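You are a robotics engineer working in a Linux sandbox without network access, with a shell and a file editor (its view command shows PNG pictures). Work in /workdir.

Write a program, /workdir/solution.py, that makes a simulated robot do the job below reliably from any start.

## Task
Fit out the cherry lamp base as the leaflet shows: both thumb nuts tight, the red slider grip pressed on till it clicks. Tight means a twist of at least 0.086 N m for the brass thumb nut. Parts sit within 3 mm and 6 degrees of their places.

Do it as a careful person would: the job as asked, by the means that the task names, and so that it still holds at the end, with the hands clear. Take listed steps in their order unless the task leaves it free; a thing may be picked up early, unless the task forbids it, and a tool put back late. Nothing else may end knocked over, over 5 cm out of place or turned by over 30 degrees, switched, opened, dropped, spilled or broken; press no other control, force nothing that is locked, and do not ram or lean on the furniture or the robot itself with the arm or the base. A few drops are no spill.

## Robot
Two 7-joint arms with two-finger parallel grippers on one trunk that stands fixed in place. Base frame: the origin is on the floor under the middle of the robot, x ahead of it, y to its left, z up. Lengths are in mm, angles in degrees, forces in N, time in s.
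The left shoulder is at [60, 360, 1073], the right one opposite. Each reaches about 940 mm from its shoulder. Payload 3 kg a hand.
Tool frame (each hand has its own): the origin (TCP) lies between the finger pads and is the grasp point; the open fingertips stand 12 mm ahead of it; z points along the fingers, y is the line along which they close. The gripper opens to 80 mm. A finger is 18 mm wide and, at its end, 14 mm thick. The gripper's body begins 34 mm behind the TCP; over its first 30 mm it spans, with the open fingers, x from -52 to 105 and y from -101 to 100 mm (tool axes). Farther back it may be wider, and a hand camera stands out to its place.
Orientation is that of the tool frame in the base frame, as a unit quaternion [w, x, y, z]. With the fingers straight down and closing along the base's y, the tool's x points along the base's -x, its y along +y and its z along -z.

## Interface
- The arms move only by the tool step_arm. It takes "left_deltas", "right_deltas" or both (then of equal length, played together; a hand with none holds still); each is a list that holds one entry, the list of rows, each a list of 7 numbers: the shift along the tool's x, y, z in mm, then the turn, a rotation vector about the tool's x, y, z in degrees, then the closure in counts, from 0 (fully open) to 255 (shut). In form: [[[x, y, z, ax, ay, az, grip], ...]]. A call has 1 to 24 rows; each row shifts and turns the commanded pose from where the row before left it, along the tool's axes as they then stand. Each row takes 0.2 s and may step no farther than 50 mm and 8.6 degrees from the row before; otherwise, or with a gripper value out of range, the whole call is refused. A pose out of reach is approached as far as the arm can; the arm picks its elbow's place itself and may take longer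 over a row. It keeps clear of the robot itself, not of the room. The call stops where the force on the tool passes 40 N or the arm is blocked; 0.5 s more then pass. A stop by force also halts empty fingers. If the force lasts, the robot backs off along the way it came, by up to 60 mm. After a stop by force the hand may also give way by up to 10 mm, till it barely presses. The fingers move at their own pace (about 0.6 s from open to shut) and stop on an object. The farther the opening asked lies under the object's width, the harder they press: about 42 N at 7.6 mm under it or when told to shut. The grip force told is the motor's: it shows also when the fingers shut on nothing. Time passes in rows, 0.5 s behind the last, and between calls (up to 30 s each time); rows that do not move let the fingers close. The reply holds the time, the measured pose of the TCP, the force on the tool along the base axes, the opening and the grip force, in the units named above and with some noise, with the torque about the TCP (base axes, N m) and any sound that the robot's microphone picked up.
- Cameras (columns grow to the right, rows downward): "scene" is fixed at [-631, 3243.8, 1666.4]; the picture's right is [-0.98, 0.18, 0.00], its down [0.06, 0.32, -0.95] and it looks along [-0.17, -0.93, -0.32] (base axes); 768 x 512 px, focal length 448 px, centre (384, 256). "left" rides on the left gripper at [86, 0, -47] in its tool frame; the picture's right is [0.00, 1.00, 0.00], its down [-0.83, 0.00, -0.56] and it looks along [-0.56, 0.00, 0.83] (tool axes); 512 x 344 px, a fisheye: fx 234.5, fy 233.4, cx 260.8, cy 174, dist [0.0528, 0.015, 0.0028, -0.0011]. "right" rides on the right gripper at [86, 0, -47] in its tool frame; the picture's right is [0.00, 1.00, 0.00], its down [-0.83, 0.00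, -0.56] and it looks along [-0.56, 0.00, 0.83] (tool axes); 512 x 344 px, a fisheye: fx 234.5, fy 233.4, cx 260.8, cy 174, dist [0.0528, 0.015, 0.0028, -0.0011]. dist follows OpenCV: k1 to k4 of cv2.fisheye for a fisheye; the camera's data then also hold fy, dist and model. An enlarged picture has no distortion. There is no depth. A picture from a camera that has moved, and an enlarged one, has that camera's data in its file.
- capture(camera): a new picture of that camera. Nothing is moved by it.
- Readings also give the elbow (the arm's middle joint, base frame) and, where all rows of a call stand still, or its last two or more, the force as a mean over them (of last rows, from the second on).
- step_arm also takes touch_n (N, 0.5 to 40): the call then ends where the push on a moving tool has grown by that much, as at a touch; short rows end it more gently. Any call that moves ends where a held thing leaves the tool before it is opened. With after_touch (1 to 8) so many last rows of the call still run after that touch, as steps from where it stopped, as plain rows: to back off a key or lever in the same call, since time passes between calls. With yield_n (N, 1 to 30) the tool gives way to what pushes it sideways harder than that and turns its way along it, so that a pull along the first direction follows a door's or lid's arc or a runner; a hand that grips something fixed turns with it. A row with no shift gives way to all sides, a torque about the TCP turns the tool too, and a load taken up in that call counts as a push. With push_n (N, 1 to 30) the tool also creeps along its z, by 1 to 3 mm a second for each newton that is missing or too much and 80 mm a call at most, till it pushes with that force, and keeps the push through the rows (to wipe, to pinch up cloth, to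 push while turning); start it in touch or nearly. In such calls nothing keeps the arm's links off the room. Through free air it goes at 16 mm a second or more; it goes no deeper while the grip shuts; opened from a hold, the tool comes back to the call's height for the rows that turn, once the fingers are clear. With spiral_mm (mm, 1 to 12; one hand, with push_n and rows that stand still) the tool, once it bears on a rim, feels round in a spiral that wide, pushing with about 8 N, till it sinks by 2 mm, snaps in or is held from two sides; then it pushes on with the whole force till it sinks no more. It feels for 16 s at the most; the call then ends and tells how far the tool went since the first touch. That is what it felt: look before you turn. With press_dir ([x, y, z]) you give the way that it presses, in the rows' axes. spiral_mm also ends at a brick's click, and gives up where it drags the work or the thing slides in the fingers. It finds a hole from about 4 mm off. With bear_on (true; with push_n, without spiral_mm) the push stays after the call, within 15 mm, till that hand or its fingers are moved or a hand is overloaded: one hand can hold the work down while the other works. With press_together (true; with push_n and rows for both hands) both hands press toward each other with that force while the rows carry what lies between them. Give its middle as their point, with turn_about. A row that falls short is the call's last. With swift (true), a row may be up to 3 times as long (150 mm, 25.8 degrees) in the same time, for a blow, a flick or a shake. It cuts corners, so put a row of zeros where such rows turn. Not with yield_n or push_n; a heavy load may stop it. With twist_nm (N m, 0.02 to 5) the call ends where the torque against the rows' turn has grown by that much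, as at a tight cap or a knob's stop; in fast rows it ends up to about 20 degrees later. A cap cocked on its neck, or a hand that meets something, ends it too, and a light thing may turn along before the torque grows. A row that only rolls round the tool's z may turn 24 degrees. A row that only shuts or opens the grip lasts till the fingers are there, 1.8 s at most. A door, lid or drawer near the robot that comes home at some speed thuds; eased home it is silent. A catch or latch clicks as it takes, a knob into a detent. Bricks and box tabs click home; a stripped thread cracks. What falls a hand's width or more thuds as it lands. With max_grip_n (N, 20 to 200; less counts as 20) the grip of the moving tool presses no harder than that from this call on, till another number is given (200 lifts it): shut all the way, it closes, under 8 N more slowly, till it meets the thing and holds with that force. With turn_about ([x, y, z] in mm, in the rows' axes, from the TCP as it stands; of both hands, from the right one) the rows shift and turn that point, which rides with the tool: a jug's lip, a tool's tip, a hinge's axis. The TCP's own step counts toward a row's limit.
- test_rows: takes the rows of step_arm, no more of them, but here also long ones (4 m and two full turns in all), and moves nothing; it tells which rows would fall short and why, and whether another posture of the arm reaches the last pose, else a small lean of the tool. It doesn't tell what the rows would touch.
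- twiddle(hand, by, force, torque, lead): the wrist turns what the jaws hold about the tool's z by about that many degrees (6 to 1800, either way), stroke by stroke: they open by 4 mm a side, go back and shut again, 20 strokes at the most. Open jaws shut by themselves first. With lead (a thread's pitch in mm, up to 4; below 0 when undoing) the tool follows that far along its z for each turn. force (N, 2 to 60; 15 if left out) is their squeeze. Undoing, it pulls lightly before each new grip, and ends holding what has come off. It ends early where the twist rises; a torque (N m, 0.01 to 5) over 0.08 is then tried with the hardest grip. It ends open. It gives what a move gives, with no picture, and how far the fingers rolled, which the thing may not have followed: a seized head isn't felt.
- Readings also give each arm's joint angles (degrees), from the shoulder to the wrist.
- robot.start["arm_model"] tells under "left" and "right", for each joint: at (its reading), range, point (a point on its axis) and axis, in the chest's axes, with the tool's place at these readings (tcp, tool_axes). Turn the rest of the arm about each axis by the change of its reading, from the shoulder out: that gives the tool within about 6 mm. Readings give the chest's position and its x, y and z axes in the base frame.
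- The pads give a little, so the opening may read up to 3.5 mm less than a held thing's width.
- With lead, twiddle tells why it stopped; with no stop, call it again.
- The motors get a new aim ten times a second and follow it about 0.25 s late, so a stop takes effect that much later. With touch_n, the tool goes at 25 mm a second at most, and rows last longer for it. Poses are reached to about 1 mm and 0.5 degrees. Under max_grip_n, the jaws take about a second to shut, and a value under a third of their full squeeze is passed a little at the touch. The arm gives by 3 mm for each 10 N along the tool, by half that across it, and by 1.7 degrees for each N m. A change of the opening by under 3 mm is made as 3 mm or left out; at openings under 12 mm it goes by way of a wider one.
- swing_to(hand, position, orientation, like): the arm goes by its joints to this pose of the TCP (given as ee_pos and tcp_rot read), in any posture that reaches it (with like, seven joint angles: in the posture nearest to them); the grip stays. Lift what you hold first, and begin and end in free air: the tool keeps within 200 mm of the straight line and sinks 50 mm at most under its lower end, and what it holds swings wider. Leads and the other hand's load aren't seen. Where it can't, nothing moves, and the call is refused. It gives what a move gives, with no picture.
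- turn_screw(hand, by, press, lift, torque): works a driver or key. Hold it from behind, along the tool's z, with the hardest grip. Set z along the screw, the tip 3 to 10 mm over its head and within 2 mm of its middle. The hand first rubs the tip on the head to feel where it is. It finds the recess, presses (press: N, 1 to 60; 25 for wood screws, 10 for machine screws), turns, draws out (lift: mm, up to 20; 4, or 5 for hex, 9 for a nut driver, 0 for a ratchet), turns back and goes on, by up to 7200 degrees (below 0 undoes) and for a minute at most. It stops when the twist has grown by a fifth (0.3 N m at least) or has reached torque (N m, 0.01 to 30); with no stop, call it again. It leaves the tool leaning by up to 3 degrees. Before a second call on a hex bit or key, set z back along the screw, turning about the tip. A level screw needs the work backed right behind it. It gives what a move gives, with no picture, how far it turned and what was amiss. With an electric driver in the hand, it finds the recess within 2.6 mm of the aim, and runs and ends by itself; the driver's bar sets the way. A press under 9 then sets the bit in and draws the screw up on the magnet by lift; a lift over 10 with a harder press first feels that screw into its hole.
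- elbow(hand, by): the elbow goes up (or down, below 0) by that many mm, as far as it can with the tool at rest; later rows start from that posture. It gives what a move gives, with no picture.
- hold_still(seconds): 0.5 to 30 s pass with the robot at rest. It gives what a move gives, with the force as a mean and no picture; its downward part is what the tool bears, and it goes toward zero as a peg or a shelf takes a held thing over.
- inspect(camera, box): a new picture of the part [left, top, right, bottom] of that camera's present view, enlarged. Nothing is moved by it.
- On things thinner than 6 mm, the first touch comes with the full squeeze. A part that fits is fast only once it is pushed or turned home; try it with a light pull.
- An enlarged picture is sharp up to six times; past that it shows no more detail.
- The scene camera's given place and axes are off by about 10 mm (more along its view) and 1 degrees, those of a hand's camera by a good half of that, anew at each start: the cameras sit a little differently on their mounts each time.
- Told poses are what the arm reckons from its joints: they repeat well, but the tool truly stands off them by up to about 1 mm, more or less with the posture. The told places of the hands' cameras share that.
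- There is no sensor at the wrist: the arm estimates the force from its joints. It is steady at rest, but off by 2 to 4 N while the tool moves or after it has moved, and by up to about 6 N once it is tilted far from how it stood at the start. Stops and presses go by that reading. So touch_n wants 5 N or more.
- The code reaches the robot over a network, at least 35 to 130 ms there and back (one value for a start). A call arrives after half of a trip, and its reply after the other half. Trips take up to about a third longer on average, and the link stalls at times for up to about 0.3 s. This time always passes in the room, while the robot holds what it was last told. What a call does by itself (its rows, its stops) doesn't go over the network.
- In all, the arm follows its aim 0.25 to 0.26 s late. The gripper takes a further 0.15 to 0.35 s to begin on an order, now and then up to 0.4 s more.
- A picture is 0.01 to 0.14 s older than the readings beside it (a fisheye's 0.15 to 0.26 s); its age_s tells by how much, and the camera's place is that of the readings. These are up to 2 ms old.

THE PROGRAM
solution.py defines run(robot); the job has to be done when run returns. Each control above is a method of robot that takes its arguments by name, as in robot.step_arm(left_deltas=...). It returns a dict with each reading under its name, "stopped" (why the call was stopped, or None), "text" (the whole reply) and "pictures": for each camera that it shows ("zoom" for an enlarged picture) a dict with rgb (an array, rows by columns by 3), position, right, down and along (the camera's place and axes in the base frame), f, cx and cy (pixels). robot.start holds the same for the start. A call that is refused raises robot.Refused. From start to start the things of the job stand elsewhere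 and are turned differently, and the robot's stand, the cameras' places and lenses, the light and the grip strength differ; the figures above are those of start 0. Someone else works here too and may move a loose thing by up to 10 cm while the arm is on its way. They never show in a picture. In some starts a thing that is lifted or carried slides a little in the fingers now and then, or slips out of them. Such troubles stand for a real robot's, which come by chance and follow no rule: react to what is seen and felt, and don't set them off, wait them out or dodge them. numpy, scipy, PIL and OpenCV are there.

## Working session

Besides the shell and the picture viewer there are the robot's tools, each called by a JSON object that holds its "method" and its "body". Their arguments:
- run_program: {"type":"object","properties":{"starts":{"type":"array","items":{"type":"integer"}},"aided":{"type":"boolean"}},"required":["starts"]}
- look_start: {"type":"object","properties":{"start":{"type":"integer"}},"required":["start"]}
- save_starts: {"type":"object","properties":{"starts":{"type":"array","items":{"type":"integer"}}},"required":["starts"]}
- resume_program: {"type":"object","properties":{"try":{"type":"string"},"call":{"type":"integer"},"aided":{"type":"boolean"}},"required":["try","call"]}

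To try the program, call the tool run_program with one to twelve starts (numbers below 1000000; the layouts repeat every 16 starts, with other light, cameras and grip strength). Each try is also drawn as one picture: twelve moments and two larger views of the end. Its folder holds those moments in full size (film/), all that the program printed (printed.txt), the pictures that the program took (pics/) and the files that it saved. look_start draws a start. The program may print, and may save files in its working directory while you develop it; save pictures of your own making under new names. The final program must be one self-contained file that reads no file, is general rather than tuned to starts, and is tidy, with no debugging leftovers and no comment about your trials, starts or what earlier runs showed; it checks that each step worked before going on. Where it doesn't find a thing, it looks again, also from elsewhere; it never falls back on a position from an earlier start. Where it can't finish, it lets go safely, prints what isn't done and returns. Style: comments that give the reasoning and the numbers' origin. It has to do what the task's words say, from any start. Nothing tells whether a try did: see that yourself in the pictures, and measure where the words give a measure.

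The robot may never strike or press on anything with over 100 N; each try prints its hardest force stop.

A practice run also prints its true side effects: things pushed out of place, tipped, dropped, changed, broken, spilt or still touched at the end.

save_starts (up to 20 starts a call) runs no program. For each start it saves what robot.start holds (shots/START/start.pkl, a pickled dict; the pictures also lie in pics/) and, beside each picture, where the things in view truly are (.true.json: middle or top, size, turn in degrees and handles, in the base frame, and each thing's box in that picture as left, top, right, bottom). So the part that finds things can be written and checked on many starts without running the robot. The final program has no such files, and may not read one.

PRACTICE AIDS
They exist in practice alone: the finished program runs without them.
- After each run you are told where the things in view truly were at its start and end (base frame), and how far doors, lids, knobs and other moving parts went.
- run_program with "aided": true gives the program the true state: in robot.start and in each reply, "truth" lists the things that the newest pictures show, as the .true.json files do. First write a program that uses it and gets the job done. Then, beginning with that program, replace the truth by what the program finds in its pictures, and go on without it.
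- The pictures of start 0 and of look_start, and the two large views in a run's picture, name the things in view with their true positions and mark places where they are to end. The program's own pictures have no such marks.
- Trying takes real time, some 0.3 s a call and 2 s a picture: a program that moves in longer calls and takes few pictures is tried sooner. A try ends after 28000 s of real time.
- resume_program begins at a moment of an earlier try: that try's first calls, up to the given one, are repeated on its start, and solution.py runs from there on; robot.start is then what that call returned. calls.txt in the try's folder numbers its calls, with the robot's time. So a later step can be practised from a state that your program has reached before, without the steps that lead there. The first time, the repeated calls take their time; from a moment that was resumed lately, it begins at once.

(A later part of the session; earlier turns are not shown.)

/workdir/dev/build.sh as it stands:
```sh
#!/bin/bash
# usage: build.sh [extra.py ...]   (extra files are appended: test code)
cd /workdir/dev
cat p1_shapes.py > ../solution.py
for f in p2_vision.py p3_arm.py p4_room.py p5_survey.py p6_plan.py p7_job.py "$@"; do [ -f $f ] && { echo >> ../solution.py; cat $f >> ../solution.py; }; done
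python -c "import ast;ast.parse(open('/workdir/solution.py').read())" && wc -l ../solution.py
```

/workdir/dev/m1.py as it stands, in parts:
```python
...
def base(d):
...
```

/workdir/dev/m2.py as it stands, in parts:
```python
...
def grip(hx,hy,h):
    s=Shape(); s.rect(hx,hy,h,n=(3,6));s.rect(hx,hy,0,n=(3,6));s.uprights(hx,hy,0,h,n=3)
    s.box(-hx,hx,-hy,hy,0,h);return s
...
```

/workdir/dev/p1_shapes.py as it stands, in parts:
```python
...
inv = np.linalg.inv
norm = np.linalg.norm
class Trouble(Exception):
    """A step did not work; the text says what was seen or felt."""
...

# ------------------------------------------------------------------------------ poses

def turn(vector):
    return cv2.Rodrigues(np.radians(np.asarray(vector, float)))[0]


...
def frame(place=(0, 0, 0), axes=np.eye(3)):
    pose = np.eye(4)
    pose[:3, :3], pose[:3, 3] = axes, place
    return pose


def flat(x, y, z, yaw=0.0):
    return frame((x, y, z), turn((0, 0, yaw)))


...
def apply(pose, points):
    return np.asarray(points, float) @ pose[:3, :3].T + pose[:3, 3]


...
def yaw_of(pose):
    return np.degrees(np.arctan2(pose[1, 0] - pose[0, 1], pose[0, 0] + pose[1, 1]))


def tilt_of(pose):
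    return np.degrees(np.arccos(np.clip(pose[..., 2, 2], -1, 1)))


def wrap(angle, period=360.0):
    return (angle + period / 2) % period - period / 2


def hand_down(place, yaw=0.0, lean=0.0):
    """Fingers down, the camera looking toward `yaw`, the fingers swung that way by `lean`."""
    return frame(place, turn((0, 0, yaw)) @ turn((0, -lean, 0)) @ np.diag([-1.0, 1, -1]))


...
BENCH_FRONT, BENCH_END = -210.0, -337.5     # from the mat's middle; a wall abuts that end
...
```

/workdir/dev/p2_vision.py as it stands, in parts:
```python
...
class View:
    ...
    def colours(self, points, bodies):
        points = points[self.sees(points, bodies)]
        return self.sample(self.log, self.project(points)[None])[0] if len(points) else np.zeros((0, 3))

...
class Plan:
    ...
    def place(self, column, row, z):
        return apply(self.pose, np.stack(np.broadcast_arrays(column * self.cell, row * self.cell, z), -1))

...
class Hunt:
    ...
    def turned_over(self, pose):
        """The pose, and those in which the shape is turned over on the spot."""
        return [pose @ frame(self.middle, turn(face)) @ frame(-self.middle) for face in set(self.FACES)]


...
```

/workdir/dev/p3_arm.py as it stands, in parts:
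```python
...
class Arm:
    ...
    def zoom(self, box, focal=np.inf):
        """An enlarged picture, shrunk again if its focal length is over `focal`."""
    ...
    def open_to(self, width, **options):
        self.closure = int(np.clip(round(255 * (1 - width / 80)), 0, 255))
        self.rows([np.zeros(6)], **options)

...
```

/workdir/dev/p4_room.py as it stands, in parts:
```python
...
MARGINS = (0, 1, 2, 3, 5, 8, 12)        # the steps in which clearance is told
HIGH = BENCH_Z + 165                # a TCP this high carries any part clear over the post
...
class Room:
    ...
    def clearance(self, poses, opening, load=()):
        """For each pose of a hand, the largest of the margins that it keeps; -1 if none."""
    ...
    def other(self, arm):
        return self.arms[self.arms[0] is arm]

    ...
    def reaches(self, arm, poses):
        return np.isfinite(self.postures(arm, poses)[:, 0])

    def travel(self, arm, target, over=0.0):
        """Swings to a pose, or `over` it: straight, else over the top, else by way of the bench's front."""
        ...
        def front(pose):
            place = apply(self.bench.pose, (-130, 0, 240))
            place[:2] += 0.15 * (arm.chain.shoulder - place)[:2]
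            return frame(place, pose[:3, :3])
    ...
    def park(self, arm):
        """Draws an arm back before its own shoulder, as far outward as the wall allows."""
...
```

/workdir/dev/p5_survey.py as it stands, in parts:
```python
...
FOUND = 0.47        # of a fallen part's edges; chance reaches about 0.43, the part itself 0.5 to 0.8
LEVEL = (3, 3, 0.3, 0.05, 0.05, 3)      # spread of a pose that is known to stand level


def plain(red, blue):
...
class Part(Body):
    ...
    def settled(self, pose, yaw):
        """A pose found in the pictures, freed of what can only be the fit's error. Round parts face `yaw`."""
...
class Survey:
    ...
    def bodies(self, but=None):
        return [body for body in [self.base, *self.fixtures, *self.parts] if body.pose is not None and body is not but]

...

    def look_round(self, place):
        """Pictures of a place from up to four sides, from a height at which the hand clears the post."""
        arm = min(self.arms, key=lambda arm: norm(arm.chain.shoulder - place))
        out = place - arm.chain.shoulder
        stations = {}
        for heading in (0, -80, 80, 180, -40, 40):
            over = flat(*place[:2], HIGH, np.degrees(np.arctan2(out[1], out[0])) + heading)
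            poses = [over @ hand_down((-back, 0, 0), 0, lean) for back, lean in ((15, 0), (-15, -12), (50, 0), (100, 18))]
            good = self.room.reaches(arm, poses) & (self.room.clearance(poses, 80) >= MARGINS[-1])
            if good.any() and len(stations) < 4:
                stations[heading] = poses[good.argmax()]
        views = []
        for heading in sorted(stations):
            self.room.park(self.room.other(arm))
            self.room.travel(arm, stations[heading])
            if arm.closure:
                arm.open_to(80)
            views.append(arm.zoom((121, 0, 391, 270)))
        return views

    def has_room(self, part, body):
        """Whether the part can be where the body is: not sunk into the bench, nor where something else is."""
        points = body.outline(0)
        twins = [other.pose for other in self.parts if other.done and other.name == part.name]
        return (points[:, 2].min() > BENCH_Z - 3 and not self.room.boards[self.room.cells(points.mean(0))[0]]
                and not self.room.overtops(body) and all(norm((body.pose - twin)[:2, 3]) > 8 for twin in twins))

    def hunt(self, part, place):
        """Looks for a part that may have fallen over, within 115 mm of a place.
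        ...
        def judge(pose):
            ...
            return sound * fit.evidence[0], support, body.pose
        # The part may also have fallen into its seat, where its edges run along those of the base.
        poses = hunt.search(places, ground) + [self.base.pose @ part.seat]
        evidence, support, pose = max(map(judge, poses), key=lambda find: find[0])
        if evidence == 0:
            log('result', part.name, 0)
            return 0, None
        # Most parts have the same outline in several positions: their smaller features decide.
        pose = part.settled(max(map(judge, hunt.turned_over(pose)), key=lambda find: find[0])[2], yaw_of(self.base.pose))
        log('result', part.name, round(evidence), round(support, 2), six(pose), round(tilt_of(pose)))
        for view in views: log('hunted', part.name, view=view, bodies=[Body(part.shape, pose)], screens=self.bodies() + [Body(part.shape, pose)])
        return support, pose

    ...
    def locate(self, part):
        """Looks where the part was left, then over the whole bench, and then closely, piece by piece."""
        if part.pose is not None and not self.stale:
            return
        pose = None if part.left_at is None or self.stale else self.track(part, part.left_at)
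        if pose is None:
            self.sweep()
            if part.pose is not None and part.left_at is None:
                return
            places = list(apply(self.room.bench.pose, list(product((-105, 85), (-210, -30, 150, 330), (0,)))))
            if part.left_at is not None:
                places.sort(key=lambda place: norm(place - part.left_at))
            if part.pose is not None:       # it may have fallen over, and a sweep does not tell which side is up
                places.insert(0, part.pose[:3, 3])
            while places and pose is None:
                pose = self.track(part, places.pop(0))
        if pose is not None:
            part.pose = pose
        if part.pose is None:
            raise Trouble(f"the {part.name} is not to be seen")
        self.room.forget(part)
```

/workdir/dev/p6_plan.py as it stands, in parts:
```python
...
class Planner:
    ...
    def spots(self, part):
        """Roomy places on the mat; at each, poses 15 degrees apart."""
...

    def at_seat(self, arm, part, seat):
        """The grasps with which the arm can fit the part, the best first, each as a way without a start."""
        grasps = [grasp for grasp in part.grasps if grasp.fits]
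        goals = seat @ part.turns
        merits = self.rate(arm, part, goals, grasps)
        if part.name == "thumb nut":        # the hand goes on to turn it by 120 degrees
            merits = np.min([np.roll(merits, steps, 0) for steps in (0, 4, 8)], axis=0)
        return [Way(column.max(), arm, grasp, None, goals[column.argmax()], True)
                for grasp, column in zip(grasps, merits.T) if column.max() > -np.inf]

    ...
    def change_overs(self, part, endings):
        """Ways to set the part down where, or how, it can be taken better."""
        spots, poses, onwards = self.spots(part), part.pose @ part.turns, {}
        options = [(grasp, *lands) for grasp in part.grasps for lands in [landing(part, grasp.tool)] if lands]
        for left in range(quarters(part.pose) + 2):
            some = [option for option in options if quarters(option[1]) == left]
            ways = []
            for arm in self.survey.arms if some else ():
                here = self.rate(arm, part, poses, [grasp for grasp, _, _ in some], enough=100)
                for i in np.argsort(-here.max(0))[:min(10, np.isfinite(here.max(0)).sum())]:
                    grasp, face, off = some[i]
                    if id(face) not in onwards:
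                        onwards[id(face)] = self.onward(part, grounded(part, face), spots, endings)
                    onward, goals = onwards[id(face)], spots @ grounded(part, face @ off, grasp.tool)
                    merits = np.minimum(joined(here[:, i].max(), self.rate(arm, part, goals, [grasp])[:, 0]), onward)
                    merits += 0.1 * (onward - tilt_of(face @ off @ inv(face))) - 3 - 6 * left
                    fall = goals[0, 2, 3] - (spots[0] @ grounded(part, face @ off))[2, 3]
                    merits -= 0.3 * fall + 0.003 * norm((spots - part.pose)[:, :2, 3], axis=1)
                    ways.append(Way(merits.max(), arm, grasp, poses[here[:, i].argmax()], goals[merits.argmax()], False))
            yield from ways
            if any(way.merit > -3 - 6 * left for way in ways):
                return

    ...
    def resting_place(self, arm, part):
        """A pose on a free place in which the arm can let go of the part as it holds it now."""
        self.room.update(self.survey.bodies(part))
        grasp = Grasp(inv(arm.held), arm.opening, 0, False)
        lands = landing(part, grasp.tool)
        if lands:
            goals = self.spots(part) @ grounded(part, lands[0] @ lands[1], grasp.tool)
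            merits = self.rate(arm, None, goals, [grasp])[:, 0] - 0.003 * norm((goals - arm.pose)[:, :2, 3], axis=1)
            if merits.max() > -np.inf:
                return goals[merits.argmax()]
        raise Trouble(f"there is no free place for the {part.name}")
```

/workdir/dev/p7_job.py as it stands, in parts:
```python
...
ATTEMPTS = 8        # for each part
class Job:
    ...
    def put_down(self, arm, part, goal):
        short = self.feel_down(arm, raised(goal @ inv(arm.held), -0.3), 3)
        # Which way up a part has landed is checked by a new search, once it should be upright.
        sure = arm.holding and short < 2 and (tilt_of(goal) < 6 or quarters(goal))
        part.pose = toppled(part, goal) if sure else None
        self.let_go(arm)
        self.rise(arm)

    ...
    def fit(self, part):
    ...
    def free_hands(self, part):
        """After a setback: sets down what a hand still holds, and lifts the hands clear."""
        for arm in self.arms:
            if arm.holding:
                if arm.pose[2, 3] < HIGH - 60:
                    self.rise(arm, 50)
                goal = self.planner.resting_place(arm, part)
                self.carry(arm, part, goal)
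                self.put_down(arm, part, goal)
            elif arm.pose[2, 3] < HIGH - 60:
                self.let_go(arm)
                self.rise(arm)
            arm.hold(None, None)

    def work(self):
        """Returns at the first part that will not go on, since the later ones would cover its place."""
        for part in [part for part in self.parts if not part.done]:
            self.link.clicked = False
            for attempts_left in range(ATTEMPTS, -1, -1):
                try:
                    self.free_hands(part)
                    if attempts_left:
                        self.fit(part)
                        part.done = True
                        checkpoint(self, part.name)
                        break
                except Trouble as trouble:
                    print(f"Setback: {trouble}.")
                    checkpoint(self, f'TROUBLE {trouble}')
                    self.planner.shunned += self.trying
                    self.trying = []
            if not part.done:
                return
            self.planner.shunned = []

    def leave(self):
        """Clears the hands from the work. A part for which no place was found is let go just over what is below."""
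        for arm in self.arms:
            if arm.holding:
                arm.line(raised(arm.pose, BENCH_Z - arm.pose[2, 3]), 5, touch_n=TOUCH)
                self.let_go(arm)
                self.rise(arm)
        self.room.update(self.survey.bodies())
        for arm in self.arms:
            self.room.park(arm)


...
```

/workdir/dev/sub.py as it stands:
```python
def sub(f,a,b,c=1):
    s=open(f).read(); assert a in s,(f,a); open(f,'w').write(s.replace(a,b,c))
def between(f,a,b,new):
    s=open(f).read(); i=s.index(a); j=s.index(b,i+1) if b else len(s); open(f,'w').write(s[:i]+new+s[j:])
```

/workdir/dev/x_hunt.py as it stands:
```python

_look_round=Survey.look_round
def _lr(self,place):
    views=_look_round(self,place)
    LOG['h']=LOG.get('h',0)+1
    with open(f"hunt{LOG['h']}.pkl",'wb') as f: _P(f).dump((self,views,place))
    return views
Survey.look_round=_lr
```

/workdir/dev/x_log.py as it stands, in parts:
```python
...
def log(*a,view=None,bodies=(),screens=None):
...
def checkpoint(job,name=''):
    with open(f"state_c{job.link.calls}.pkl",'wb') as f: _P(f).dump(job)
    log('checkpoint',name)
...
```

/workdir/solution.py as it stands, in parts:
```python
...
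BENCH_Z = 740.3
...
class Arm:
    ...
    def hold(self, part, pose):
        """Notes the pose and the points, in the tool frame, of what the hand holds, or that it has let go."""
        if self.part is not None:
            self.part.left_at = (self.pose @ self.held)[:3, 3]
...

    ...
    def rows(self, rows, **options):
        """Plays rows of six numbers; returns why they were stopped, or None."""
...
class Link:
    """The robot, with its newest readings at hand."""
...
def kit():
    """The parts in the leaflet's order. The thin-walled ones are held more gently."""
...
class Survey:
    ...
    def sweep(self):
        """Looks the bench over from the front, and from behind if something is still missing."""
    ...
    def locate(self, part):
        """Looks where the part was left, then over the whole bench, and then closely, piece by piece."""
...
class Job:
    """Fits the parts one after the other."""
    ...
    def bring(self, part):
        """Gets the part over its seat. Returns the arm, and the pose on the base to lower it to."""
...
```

View /workdir/dev/v.png

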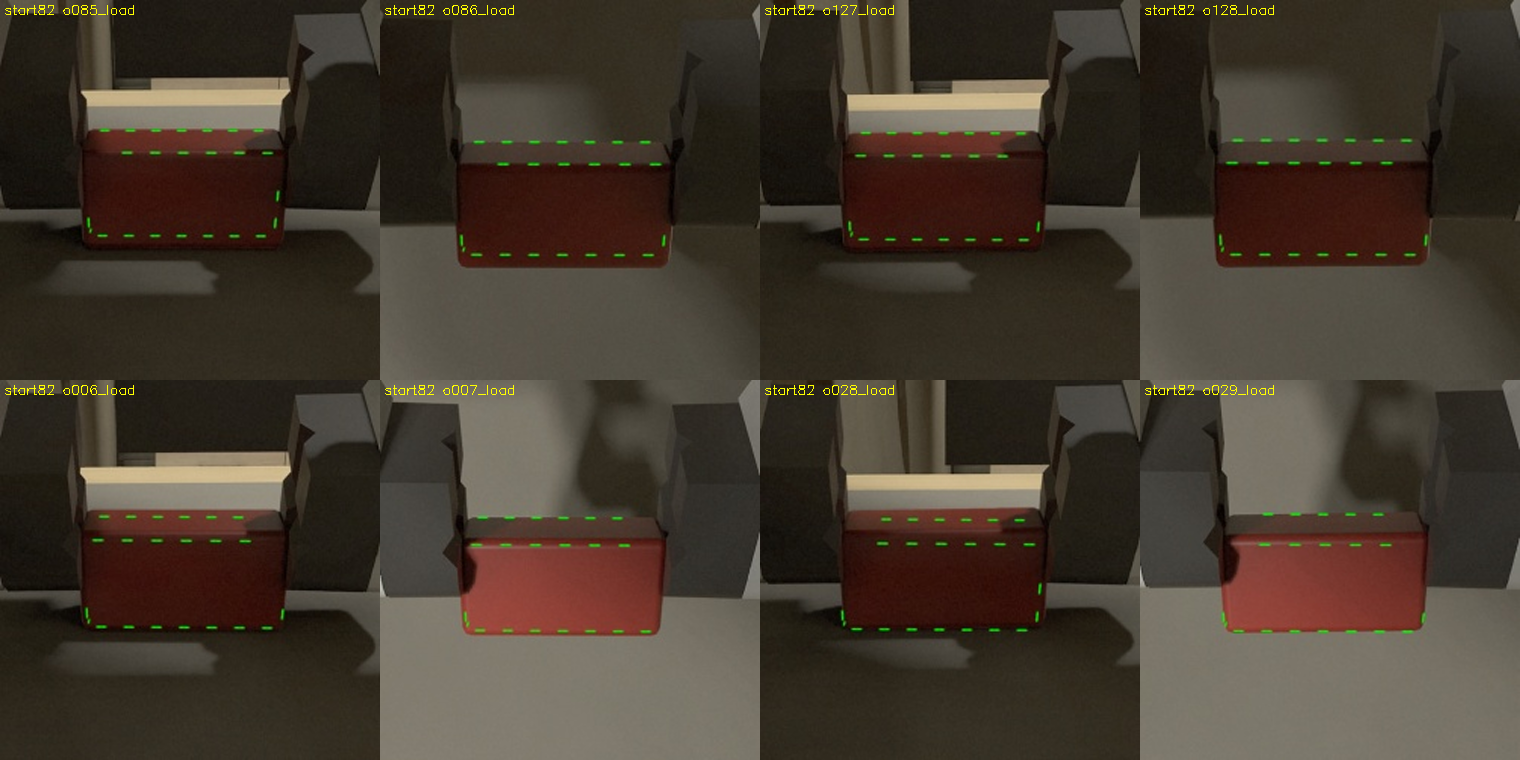

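```bash
cd /workdir/dev; cat sub.py; cat x_t7.py; cat x_drop.py; cat x_slip.py
```

```text
def sub(f,a,b,c=1):
    s=open(f).read(); assert a in s,(f,a); open(f,'w').write(s.replace(a,b,c))
def between(f,a,b,new):
    s=open(f).read(); i=s.index(a); j=s.index(b,i+1) if b else len(s); open(f,'w').write(s[:i]+new+s[j:])

def truth_of(link,name):
    return [(np.round(t.get('centre',t.get('middle')),1).tolist(),{k:v for k,v in t.items() if k not in('centre','name','box','handles')}) for t in link.truth if name in t['name']][:1]
_c2=Link.call
def _c(self,tool,**k):
    r=_c2(self,tool,**k)
    if r.get('truth') and r.get('pictures'): self.truth=r['truth']
    return r
Link.call=_c
def put_down(self, arm, part, goal):
    short = self.feel_down(arm, raised(goal @ inv(arm.held), -0.3), 3)
    def snap(tag):
        b=Body(part.shape,goal); v=arm.zoom_on(b.outline(16))
        log('snap',tag,(arm.pose-arm.aim)[:3,3].round(1),arm.reading('force'),arm.opening,truth_of(self.link,'grip'),view=v,bodies=[b])
    log('goal',six(goal),apply(goal,(0,0,6.35)).round(1),'part low',(Body(part.shape,goal).outline(0)[:,2].min()-BENCH_Z).round(1),'finger low',(apply(goal@inv(arm.held),finger_points(30))[:,2].min()-BENCH_Z).round(1))
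    snap('down'); self.ease(arm); snap('eased')
    part.pose=None
    self.let_go(arm); snap('open')
    self.rise(arm); snap('up')
Job.put_down=put_down
def run(robot):
    job=restore(robot,'/workdir/runs/047_start82/state_c640.pkl'); part=job.parts[6]
    for i in range(3):
        way=job.pick(part); job.carry(way.arm,part,way.goal); job.check_load(way.arm,part)
        if way.final: break
        job.put_down(way.arm,part,way.goal)

def run(robot):
    parts=kit(); job=Job(Link(robot),parts); sv=job.survey
    sv.sweep()
    rnd=np.random.default_rng(int(abs(sv.base.pose[0,3]*100)))
    n=0
    for part in [parts[i] for i in rnd.permutation(8)]:
        try:
            way=job.pick(part); arm=way.arm
            spots=job.planner.spots(part)
            onbase=rnd.random()<0.6
            for _ in range(30):
                p=apply(sv.base.pose,(rnd.uniform(-130,130),rnd.uniform(-70,10),0)) if onbase else spots[rnd.integers(len(spots))][:3,3]
                hand=hand_down((p[0],p[1],BENCH_Z+150),rnd.uniform(-90,90),rnd.uniform(-15,15))
                if job.room.reaches(arm,[hand])[0]: break
            job.room.travel(arm,hand)
            d=rnd.normal(size=2)*12
            arm.closure=0
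            arm.rows([(d[0],d[1],0,0,0,0)]*4)
            arm.hold(None,None)
            job.link.call('hold_still',seconds=1.5)
            sv.room.update(sv.bodies(part))
            views=sv.look_round(part.left_at)
            r=job.link.call('capture',camera=arm.name)
            n+=1
            truth=r.get('truth')
            with open(f"drop{n}.pkl",'wb') as f: _P(f).dump((sv,views,part,truth))
            log('dropped',part.name,part.left_at.round(),len(views))
        except Trouble as t:
            log('TROUBLE',t)
            job.free_hands(part)

# practice only: lets parts fall on the way
_carry=Job.carry
DROPS={}
QUOTA={'pocket liner':1,'dimmer module':1,'dimmer insert':1,'switch plate':1,'thumb nut':2,'slider grip':3,'pierced dome':1}
ATTEMPTS=12
def _dropping(self,arm,part,goal):
    rnd=DROPS.setdefault('r',np.random.default_rng(int(abs(self.base.pose[0,3]*1000))))
    final=self.off_seat(part,goal)[0]<3
    if final and DROPS.get(id(part),0)<QUOTA[part.name]:
        DROPS[id(part)]=DROPS.get(id(part),0)+1
        a=arm.pose; b=backed(goal@inv(arm.held),HOVER); s=rnd.uniform(0.1,1)
        hand=frame((1-s)*a[:3,3]+s*b[:3,3],(a if s<0.5 else b)[:3,:3]@turn((0,rnd.uniform(-12,12),0))); hand[2,3]=max(hand[2,3],BENCH_Z+rnd.uniform(125,165))
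        self.room.travel(arm,hand)
        d=rnd.normal(size=2)*7
        arm.closure=0
        arm.rows([(d[0],d[1],0,0,0,0)]*4)
        arm.gripped=99
        raise Trouble('PRACTICE DROP '+part.name)
    return _carry(self,arm,part,goal)
Job.carry=_dropping
```

```bash
cd /workdir/dev && python - <<'EOF'
from sub import *
f='p5_survey.py'
between(f,'    def look_round(self, place):','    def has_room(','''    def look_round(self, place, headings=None, stances=STANCES):
        """Pictures of a place from up to four sides, from a height at which the hand clears the post."""
        arm = min(self.arms, key=lambda arm: norm(arm.chain.shoulder - place))
        out = heading_of(place - arm.chain.shoulder)
        stations = {}
        for aside in (0, -80, 80, 180, -40, 40) if headings is None else wrap(np.array(headings) - out):
            poses = [flat(*place[:2], HIGH, out + aside) @ hand_down((-back, 0, 0), 0, lean) for back, lean in stances]
            good = self.room.reaches(arm, poses) & (self.room.clearance(poses, 80) >= MARGINS[-1])
            if good.any() and len(stations) < 4:
                stations[aside] = poses[good.argmax()]
        views = []
        for aside in sorted(stations):
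            self.room.park(self.room.other(arm))
            self.room.travel(arm, stations[aside])
            if arm.closure:
                arm.open_to(80)
            views.append(arm.zoom((121, 0, 391, 270)))
        return views

    def find_socket(self, grip, pose, views):
        """The grip's section is nearly square, so only its dark socket tells which way up it lies."""
        middle = frame((0, 0, grip.height / 2))
        poses = [pose @ middle @ frame(axes=turn((0, angle, 0))) @ inv(middle) for angle in range(0, 360, 90)]
        sides = [heading_of(pose[:3, 2]) for pose in poses if abs(pose[2, 2]) < 0.7]
        views = views + self.look_round(pose[:3, 3], sides, sorted(STANCES, reverse=True))
        socket = list(product((-1.3, 0, 1.3), (-3, -1.5, 0, 1.5, 3), (0,)))
        beside = list(product((-2, 0, 2), (-10.5, -9, -7.5, 7.5, 9, 10.5), (0,)))

        def darkness(pose):
            """In log(red), a plain face is even to 0.08, the socket 0.3 or more darker than its face."""
            steps = []
            for view in views:
                eye = apply(inv(pose), view.pose[:3, 3])
                inner, outer = (view.colours(apply(pose, points), self.bodies(grip)) for points in (socket, beside))
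                if -eye[2] > 0.25 * norm(eye) and min(len(inner), len(outer)) > 5:
                    steps.append(np.median(outer[:, 0]) - np.median(inner[:, 0]))
            log('socket', round(tilt_of(pose)), np.round(steps, 2))
            # If it shows nowhere, it is on a face out of sight, most likely the lower one.
            return max(steps, default=0.12 + 0.03 * pose[2, 2])
        return max(poses, key=darkness)

''')
sub(f,'''        pose = part.settled(max(map(judge, hunt.turned_over(pose)), key=lambda find: find[0])[2], yaw_of(self.base.pose))
''','''        pose = max(map(judge, hunt.turned_over(pose)), key=lambda find: find[0])[2]
        if part.name == "slider grip":
            pose = judge(self.find_socket(part, pose, views))[2]
        pose = part.settled(pose, yaw_of(self.base.pose))
''')
sub(f,'''LEVEL = (3, 3, 0.3, 0.05, 0.05, 3)      # spread of a pose that is known to stand level
''','''LEVEL = (3, 3, 0.3, 0.05, 0.05, 3)      # spread of a pose that is known to stand level
STANCES = ((15, 0), (-15, -12), (50, 0), (100, 18))     # to look at a place: how far short of it the hand is, its lean
''')
sub('p1_shapes.py','''def tilt_of(pose):''','''def heading_of(vector):
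    return np.degrees(np.arctan2(vector[1], vector[0]))


def tilt_of(pose):''')
sub('p1_shapes.py','''# ------------------------------------------------------------------------------ poses''','''class Missing(Trouble):
    """A part was looked for all over the bench, from several sides, and not found."""


# ------------------------------------------------------------------------------ poses''')
sub(f,'''            raise Trouble(f"the {part.name} is not to be seen")''','''            raise Missing(f"the {part.name} is not to be seen")''')
f='p7_job.py'
sub(f,'''                self.put_down(arm, part, goal)
            elif''','''                self.put_down(arm, part, goal)
                part.pose = None        # it may not have sat in the fingers as was thought
            elif''')
between(f,'    def work(self):','    def leave(self):','''    def see_through(self, part):
        """Tries till the part is fitted or the attempts are used up. A fruitless search uses up half of them."""
        self.link.clicked, self.planner.shunned, left = False, [], ATTEMPTS
        while not part.done and left >= 0:
            try:
                self.free_hands(part)
                if left == 0:
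                    return
                self.fit(part)
                part.done = True
                checkpoint(self, part.name)
            except Trouble as trouble:
                print(f"Setback: {trouble}.")
                checkpoint(self, f'TROUBLE {trouble}')
                self.planner.shunned += self.trying
                self.trying = []
                left -= min(ATTEMPTS // 2, left) if isinstance(trouble, Missing) else 1

    def work(self):
        """Returns at the first part that will not go on, since the later ones would cover its place."""
        for part in self.parts:
            self.see_through(part)
            if not part.done:
                return

''')
sub('x_hunt.py','def _lr(self,place):\n    views=_look_round(self,place)','def _lr(self,place,*a):\n    views=_look_round(self,place,*a)\n    if a:\n        for v in views: log("side",view=v)\n        return views')
EOF
grep -h "plan .* to (" ../runs/04[017]*/log.txt | cut -c1-200 | awk '{print $4,$5,$6}' | sort | uniq -c;  grep -c "plan .* to (" ../runs/04[017]*/log.txt | tr '\n' ' '
```

```text
      4 dimmer insert left
      2 dimmer insert right
      7 dimmer module left
      1 dimmer module right
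     28 pierced dome right
     24 pocket liner left
      2 pocket liner right
      5 slider grip left
     21 slider grip right
      2 switch plate left
      2 switch plate right
      3 thumb nut left
     32 thumb nut right
../runs/040_start53/log.txt:0 ../runs/040_start54/log.txt:1 ../runs/040_start55/log.txt:2 ../runs/040_start56/log.txt:2 ../runs/040_start57/log.txt:13 ../runs/040_start58/log.txt:1 ../runs/040_start59/log.txt:5 ../runs/040_start60/log.txt:4 ../runs/040_start61/log.txt:1 ../runs/040_start62/log.txt:2 ../runs/041_start63/log.txt:2 ../runs/041_start64/log.txt:5 ../runs/041_start65/log.txt:0 ../runs/041_start66/log.txt:2 ../runs/041_start67/log.txt:2 ../runs/041_start68/log.txt:2 ../runs/041_start69/log.txt:1 ../runs/041_start70/log.txt:4 ../runs/041_start71/log.txt:2 ../runs/041_start72/log.txt:1 ../runs/041_start73/log.txt:6 ../runs/041_start74/log.txt:1 ../runs/047_start63/log.txt:30 ../runs/047_start66/log.txt:2 ../runs/047_start75/log.txt:3 ../runs/047_start76/log.txt:5 ../runs/047_start77/log.txt:2 ../runs/047_start78/log.txt:2 ../runs/047_start79/log.txt:2 ../runs/047_start80/log.txt:2 ../runs/047_start81/log.txt:1 ../runs/047_start82/log.txt:19 ../runs/047_start83/log.txt:2 ../runs/047_start84/log.txt:4 
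```

```bash
cd /workdir/runs && for d in 047_start7[5789] 047_start8[0134] 041_start6[4789] 041_start7[0-4]; do echo "$d $(grep "plan .* to (" $d/log.txt | sed -E 's/.*plan ([a-z]+ [a-z]+) (left|right) merit ([-0-9.]+).*array\(\[(.*)\]\).*/\1 \2 \3 (\4);/' | tr '\n' ' ')"; done
```

```text
047_start75 pocket liner left 8.7 (683.,  62.); dimmer insert left 2.7 (743.,  12.); thumb nut right 6.6 ( 662., -428.); 
047_start77 switch plate left 0.5 (629., 208.); thumb nut left 8.7 (743.,  81.); 
047_start78 thumb nut right 6.0 ( 582., -397.); thumb nut right 9.0 ( 612., -297.); 
047_start79 thumb nut right 0.7 ( 672., -377.); thumb nut right -1.9 ( 672., -377.); 
047_start80 pocket liner left 8.7 (741.,  53.); dimmer module left 8.5 (601., -57.); 
047_start81 dimmer module left 7.0 (622., -58.); 
047_start83 thumb nut left 4.2 (732.,  32.); slider grip left 8.5 (702.,  42.); 
047_start84 pocket liner left 8.5 (632.,  62.); pocket liner left 8.5 (632.,  62.); pocket liner left 8.5 (632.,  62.); thumb nut right 8.8 ( 582., -398.); 
041_start64 pocket liner left 8.7 (742.,  53.); pocket liner left 8.8 (742.,  53.); pocket liner left 8.7 (742.,  53.); dimmer module left 8.5 (602., -57.); switch plate right 4.8 (582.,  -7.); 
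041_start67 thumb nut left 2.7 (732.,  32.); slider grip left 8.7 (692.,  42.); 
041_start68 pocket liner left 8.5 (631.,  63.); thumb nut right 9.4 ( 583., -397.); 
041_start69 slider grip right 9.7 ( 662., -168.); 
041_start70 pocket liner right 6.5 ( 582., -267.); dimmer module left -2.5 (772.,  13.); dimmer module left -2.2 ( 582., -267.); dimmer module right 3.2 ( 582., -267.); 
041_start71 dimmer module left 8.6 (683.,  63.); dimmer insert right 8.4 ( 582., -427.); 
041_start72 pocket liner left 8.7 (752.,  -8.); 
041_start73 pocket liner left 5.5 (622., -48.); pocket liner left 6.5 (722.,  62.); thumb nut right 1.7 ( 582., -268.); thumb nut right -0.2 ( 582., -318.); thumb nut right -0.4 ( 582., -208.); slider grip left 11.8 (742.,  12.); 
041_start74 pocket liner left 7.2 (632.,  62.); 
```

View /workdir/start0/pics/000_right.png

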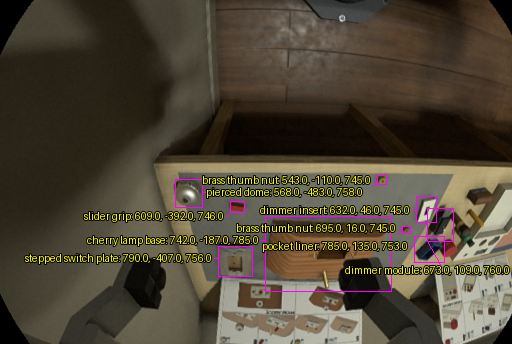

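```bash
cd /workdir/dev && python - <<'EOF'
from sub import *
f='p6_plan.py'
sub(f,'''    def at_seat(self, arm, part, seat):''','''    def risk(self, start, spots):
        """What speaks against spots: a part may slip out on a long way, and bounce off the bench near its front."""
        from_front = apply(inv(self.room.bench.pose), spots[:, :3, 3])[:, 0] - BENCH_FRONT
        return 0.003 * norm((spots - start)[:, :2, 3], axis=1) + 0.02 * (130 - from_front).clip(0)

    def at_seat(self, arm, part, seat):''')
sub(f,"merits -= 0.3 * fall + 0.003 * norm((spots - part.pose)[:, :2, 3], axis=1)","merits -= 0.3 * fall + self.risk(part.pose, spots)")
sub(f," - 0.003 * norm((goals - arm.pose)[:, :2, 3], axis=1)"," - self.risk(arm.pose, goals)")
EOF
cat x_resume.py; grep -h checkpoint ../runs/047_start8[0-2]/log.txt | grep -v TROUBLE
```

```text
def run(robot):
    job=restore(robot,open('/workdir/dev/resume.txt').read().strip())
    job.work(); job.leave()
    print([p.name for p in job.parts if not p.done])
[165 c126] checkpoint pocket liner
[311 c210] checkpoint dimmer module
[399 c291] checkpoint dimmer insert
[449 c342] checkpoint switch plate
[682 c402] checkpoint thumb nut
[918 c464] checkpoint thumb nut
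[962 c505] checkpoint slider grip
[1005 c544] checkpoint pierced dome
[106 c95] checkpoint pocket liner
[244 c211] checkpoint dimmer module
[288 c251] checkpoint dimmer insert
[328 c290] checkpoint switch plate
[561 c351] checkpoint thumb nut
[796 c413] checkpoint thumb nut
[842 c456] checkpoint slider grip
[885 c495] checkpoint pierced dome
[169 c135] checkpoint pocket liner
[218 c181] checkpoint dimmer module
[257 c219] checkpoint dimmer insert
[299 c258] checkpoint switch plate
[536 c320] checkpoint thumb nut
[771 c383] checkpoint thumb nut
[2235 c1169] checkpoint slider grip
[2279 c1208] checkpoint pierced dome
```

```bash
cd /workdir/dev && cat > x_t8.py <<'EOF'

def run(robot):
    parts=kit(); job=Job(Link(robot),parts); sv=job.survey
    sv.sweep(); part=parts[6]
    rnd=np.random.default_rng(int(abs(sv.base.pose[0,3]*100)))
    for n in range(4):
        try:
            arm,_=job.bring(part)
            log('OVER SEAT')
            if n==3: break
            for _ in range(30):
                p=apply(sv.base.pose,(rnd.uniform(-135,135),rnd.uniform(-70,-30),0))
                hand=hand_down((p[0],p[1],BENCH_Z+115),rnd.uniform(-90,90),rnd.uniform(-35,30))
                if job.room.reaches(arm,[hand])[0] and job.room.clearance([hand],80)[0]>5: break
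            job.room.travel(arm,hand)
            d=rnd.normal(size=2)*3
            arm.closure=0
            arm.rows([(d[0],d[1],0,0,0,0)]*4)
            arm.hold(None,None)
            log('DROPPED')
        except Trouble as t:
            log('TROUBLE',t)
            job.free_hands(part)
    if arm.holding: job.free_hands(part); sv.locate(part)
EOF
./build.sh x_log.py x_hunt.py x_t8.py && sed -i 's/^    with open(f"hunt{LOG.*$/    pass/' ../solution.py
```

```text
2396 ../solution.py
```

{"method": "run_program", "body": {"starts": [1,18,36]}}

```text
start 1: the program ran to its end; ended at 1000 s after 560 calls; force stops 0; side effects: none; picture: runs/049_start1/film.png
truly, at the start (base frame, mm): cherry lamp base middle [785.0, -172.0, 785.0], turned -99.0 degrees; pocket liner middle [630.0, -115.0, 753.0], turned -169.0 degrees; dimmer module middle [790.0, 17.0, 760.0], turned -2.0 degrees; dimmer insert middle [632.0, 72.0, 745.0], turned -55.0 degrees; stepped switch plate middle [792.0, -412.0, 756.0], turned 0.0 degrees; pierced dome middle [561.0, -325.0, 758.0], turned -21.0 degrees; brass thumb nut middle [623.0, -442.0, 745.0], turned 168.0 degrees; brass thumb nut middle [696.0, -431.0, 745.0], turned 127.0 degrees; slider grip middle [642.0, -260.0, 746.0], turned 43.0 degrees; small buffing block middle [587.0, 200.0, 758.0], turned -84.0 degrees; dusting brush middle [662.0, 160.0, 775.0], turned -90.0 degrees; filler wax stick middle [652.0, 220.0, 771.0], turned -90.0 degrees; sealed polish flask middle [712.0, 215.0, 776.0], turned -90.0 degrees; sealed wax pot middle [787.0, 210.0, 757.0], turned -90.0 degrees
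truly, at the end (base frame, mm): cherry lamp base middle [785.0, -172.0, 785.0], turned -99.0 degrees; pocket liner middle [630.0, -115.0, 753.0], turned -169.0 degrees; dimmer module middle [790.0, 17.0, 760.0], turned -2.0 degrees; dimmer insert middle [632.0, 72.0, 745.0], turned -55.0 degrees; stepped switch plate middle [792.0, -412.0, 756.0], turned 0.0 degrees; pierced dome middle [561.0, -325.0, 758.0], turned -21.0 degrees; brass thumb nut middle [623.0, -442.0, 745.0], turned 168.0 degrees; brass thumb nut middle [696.0, -431.0, 745.0], turned 127.0 degrees; slider grip middle [682.0, 2.0, 746.0], turned -90.0 degrees; dusting brush middle [662.0, 160.0, 775.0], turned -90.0 degrees; sealed polish flask middle [712.0, 215.0, 776.0], turned -90.0 degrees; filler wax stick middle [652.0, 220.0, 771.0], turned -90.0 degrees; small buffing block middle [587.0, 200.0, 758.0], turned -84.0 degrees; sealed wax pot middle [787.0, 210.0, 757.0], turned -90.0 degrees; leaflet middle [1014.0, -179.0, 873.0], turned -90.0 degrees

start 18: the program ran to its end; ended at 1035 s after 592 calls; force stops 0; side effects: none; picture: runs/049_start18/film.png
truly, at the start (base frame, mm): cherry lamp base middle [811.0, -231.0, 785.0], turned -83.0 degrees; pocket liner middle [844.0, 46.0, 753.0], turned 101.0 degrees; dimmer module middle [623.0, 6.0, 760.0], turned 74.0 degrees; dimmer insert middle [589.0, -130.0, 745.0], turned -35.0 degrees; stepped switch plate middle [792.0, -462.0, 756.0], turned 0.0 degrees; pierced dome middle [568.0, -324.0, 758.0], turned 24.0 degrees; brass thumb nut middle [639.0, -194.0, 745.0], turned 15.0 degrees; brass thumb nut middle [656.0, -454.0, 745.0], turned -132.0 degrees; slider grip middle [625.0, -496.0,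 746.0], turned 99.0 degrees; dusting brush middle [662.0, 110.0, 775.0], turned -90.0 degrees; small buffing block middle [587.0, 150.0, 758.0], turned -84.0 degrees; filler wax stick middle [652.0, 170.0, 771.0], turned -90.0 degrees; sealed polish flask middle [712.0, 165.0, 776.0], turned -90.0 degrees; sealed wax pot middle [787.0, 160.0, 757.0], turned -90.0 degrees
truly, at the end (base frame, mm): cherry lamp base middle [811.0, -231.0, 785.0], turned -83.0 degrees; pocket liner middle [844.0, 46.0, 753.0], turned 101.0 degrees; dimmer module middle [623.0, 6.0, 760.0], turned 74.0 degrees; dimmer insert middle [589.0, -130.0, 745.0], turned -35.0 degrees; stepped switch plate middle [792.0, -462.0, 756.0], turned 0.0 degrees; pierced dome middle [568.0, -324.0, 758.0], turned 24.0 degrees; brass thumb nut middle [639.0, -194.0, 745.0], turned 15.0 degrees; brass thumb nut middle [656.0, -454.0, 745.0], turned -132.0 degrees; slider grip middle [662.0, -297.0, 746.0], turned -89.0 degrees; leaflet middle [1021.0, -240.0, 873.0], turned -90.0 degrees

start 36: the program ran to its end; ended at 1508 s after 726 calls; force stops 0; side effects: dm knob on the floor; picture: runs/049_start36/film.png
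truly, at the start (base frame, mm): cherry lamp base middle [771.0, -186.0, 785.0], turned -103.0 degrees; pocket liner middle [824.0, 137.0, 753.0], turned -16.0 degrees; dimmer module middle [719.0, 9.0, 760.0], turned -6.0 degrees; dimmer insert middle [607.0, -73.0, 745.0], turned -116.0 degrees; stepped switch plate middle [792.0, -412.0, 756.0], turned 0.0 degrees; pierced dome middle [670.0, -417.0, 758.0], turned -154.0 degrees; brass thumb nut middle [575.0, -203.0, 745.0], turned 10.0 degrees; brass thumb nut middle [876.0, -422.0, 745.0], turned 148.0 degrees; slider grip middle [611.0, 12.0, 746.0], turned 75.0 degrees; small buffing block middle [587.0, 200.0, 758.0], turned -84.0 degrees; dusting brush middle [662.0, 160.0, 775.0], turned -90.0 degrees; filler wax stick middle [652.0, 220.0, 771.0], turned -90.0 degrees; sealed polish flask middle [712.0, 215.0, 776.0], turned -90.0 degrees; sealed wax pot middle [787.0, 210.0, 757.0], turned -90.0 degrees
truly, at the end (base frame, mm): cherry lamp base middle [771.0, -186.0, 785.0], turned -103.0 degrees; pocket liner middle [824.0, 137.0, 753.0], turned -16.0 degrees; dimmer module middle [719.0, 9.0, 760.0], turned -6.0 degrees; dimmer insert middle [607.0, -73.0, 745.0], turned -116.0 degrees; stepped switch plate middle [792.0, -412.0, 756.0], turned 0.0 degrees; pierced dome middle [670.0, -417.0, 758.0], turned -154.0 degrees; brass thumb nut middle [575.0, -203.0, 745.0], turned 10.0 degrees; brass thumb nut middle [876.0, -422.0, 745.0], turned 148.0 degrees; sealed wax pot middle [787.0, 210.0, 757.0], turned -90.0 degrees; sealed polish flask middle [712.0, 215.0, 776.0], turned -90.0 degrees; dusting brush middle [662.0, 160.0, 775.0], turned -90.0 degrees; filler wax stick middle [652.0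, 220.0, 771.0], turned -90.0 degrees; small buffing block middle [587.0, 200.0, 758.0], turned -84.0 degrees; care caddy middle [711.0, 375.0, 755.0], turned -90.0 degrees; leaflet middle [1015.0, -197.0, 873.0], turned -94.0 degrees; leaflet middle [1021.0, 460.0, 873.0], turned -90.0 degrees
```

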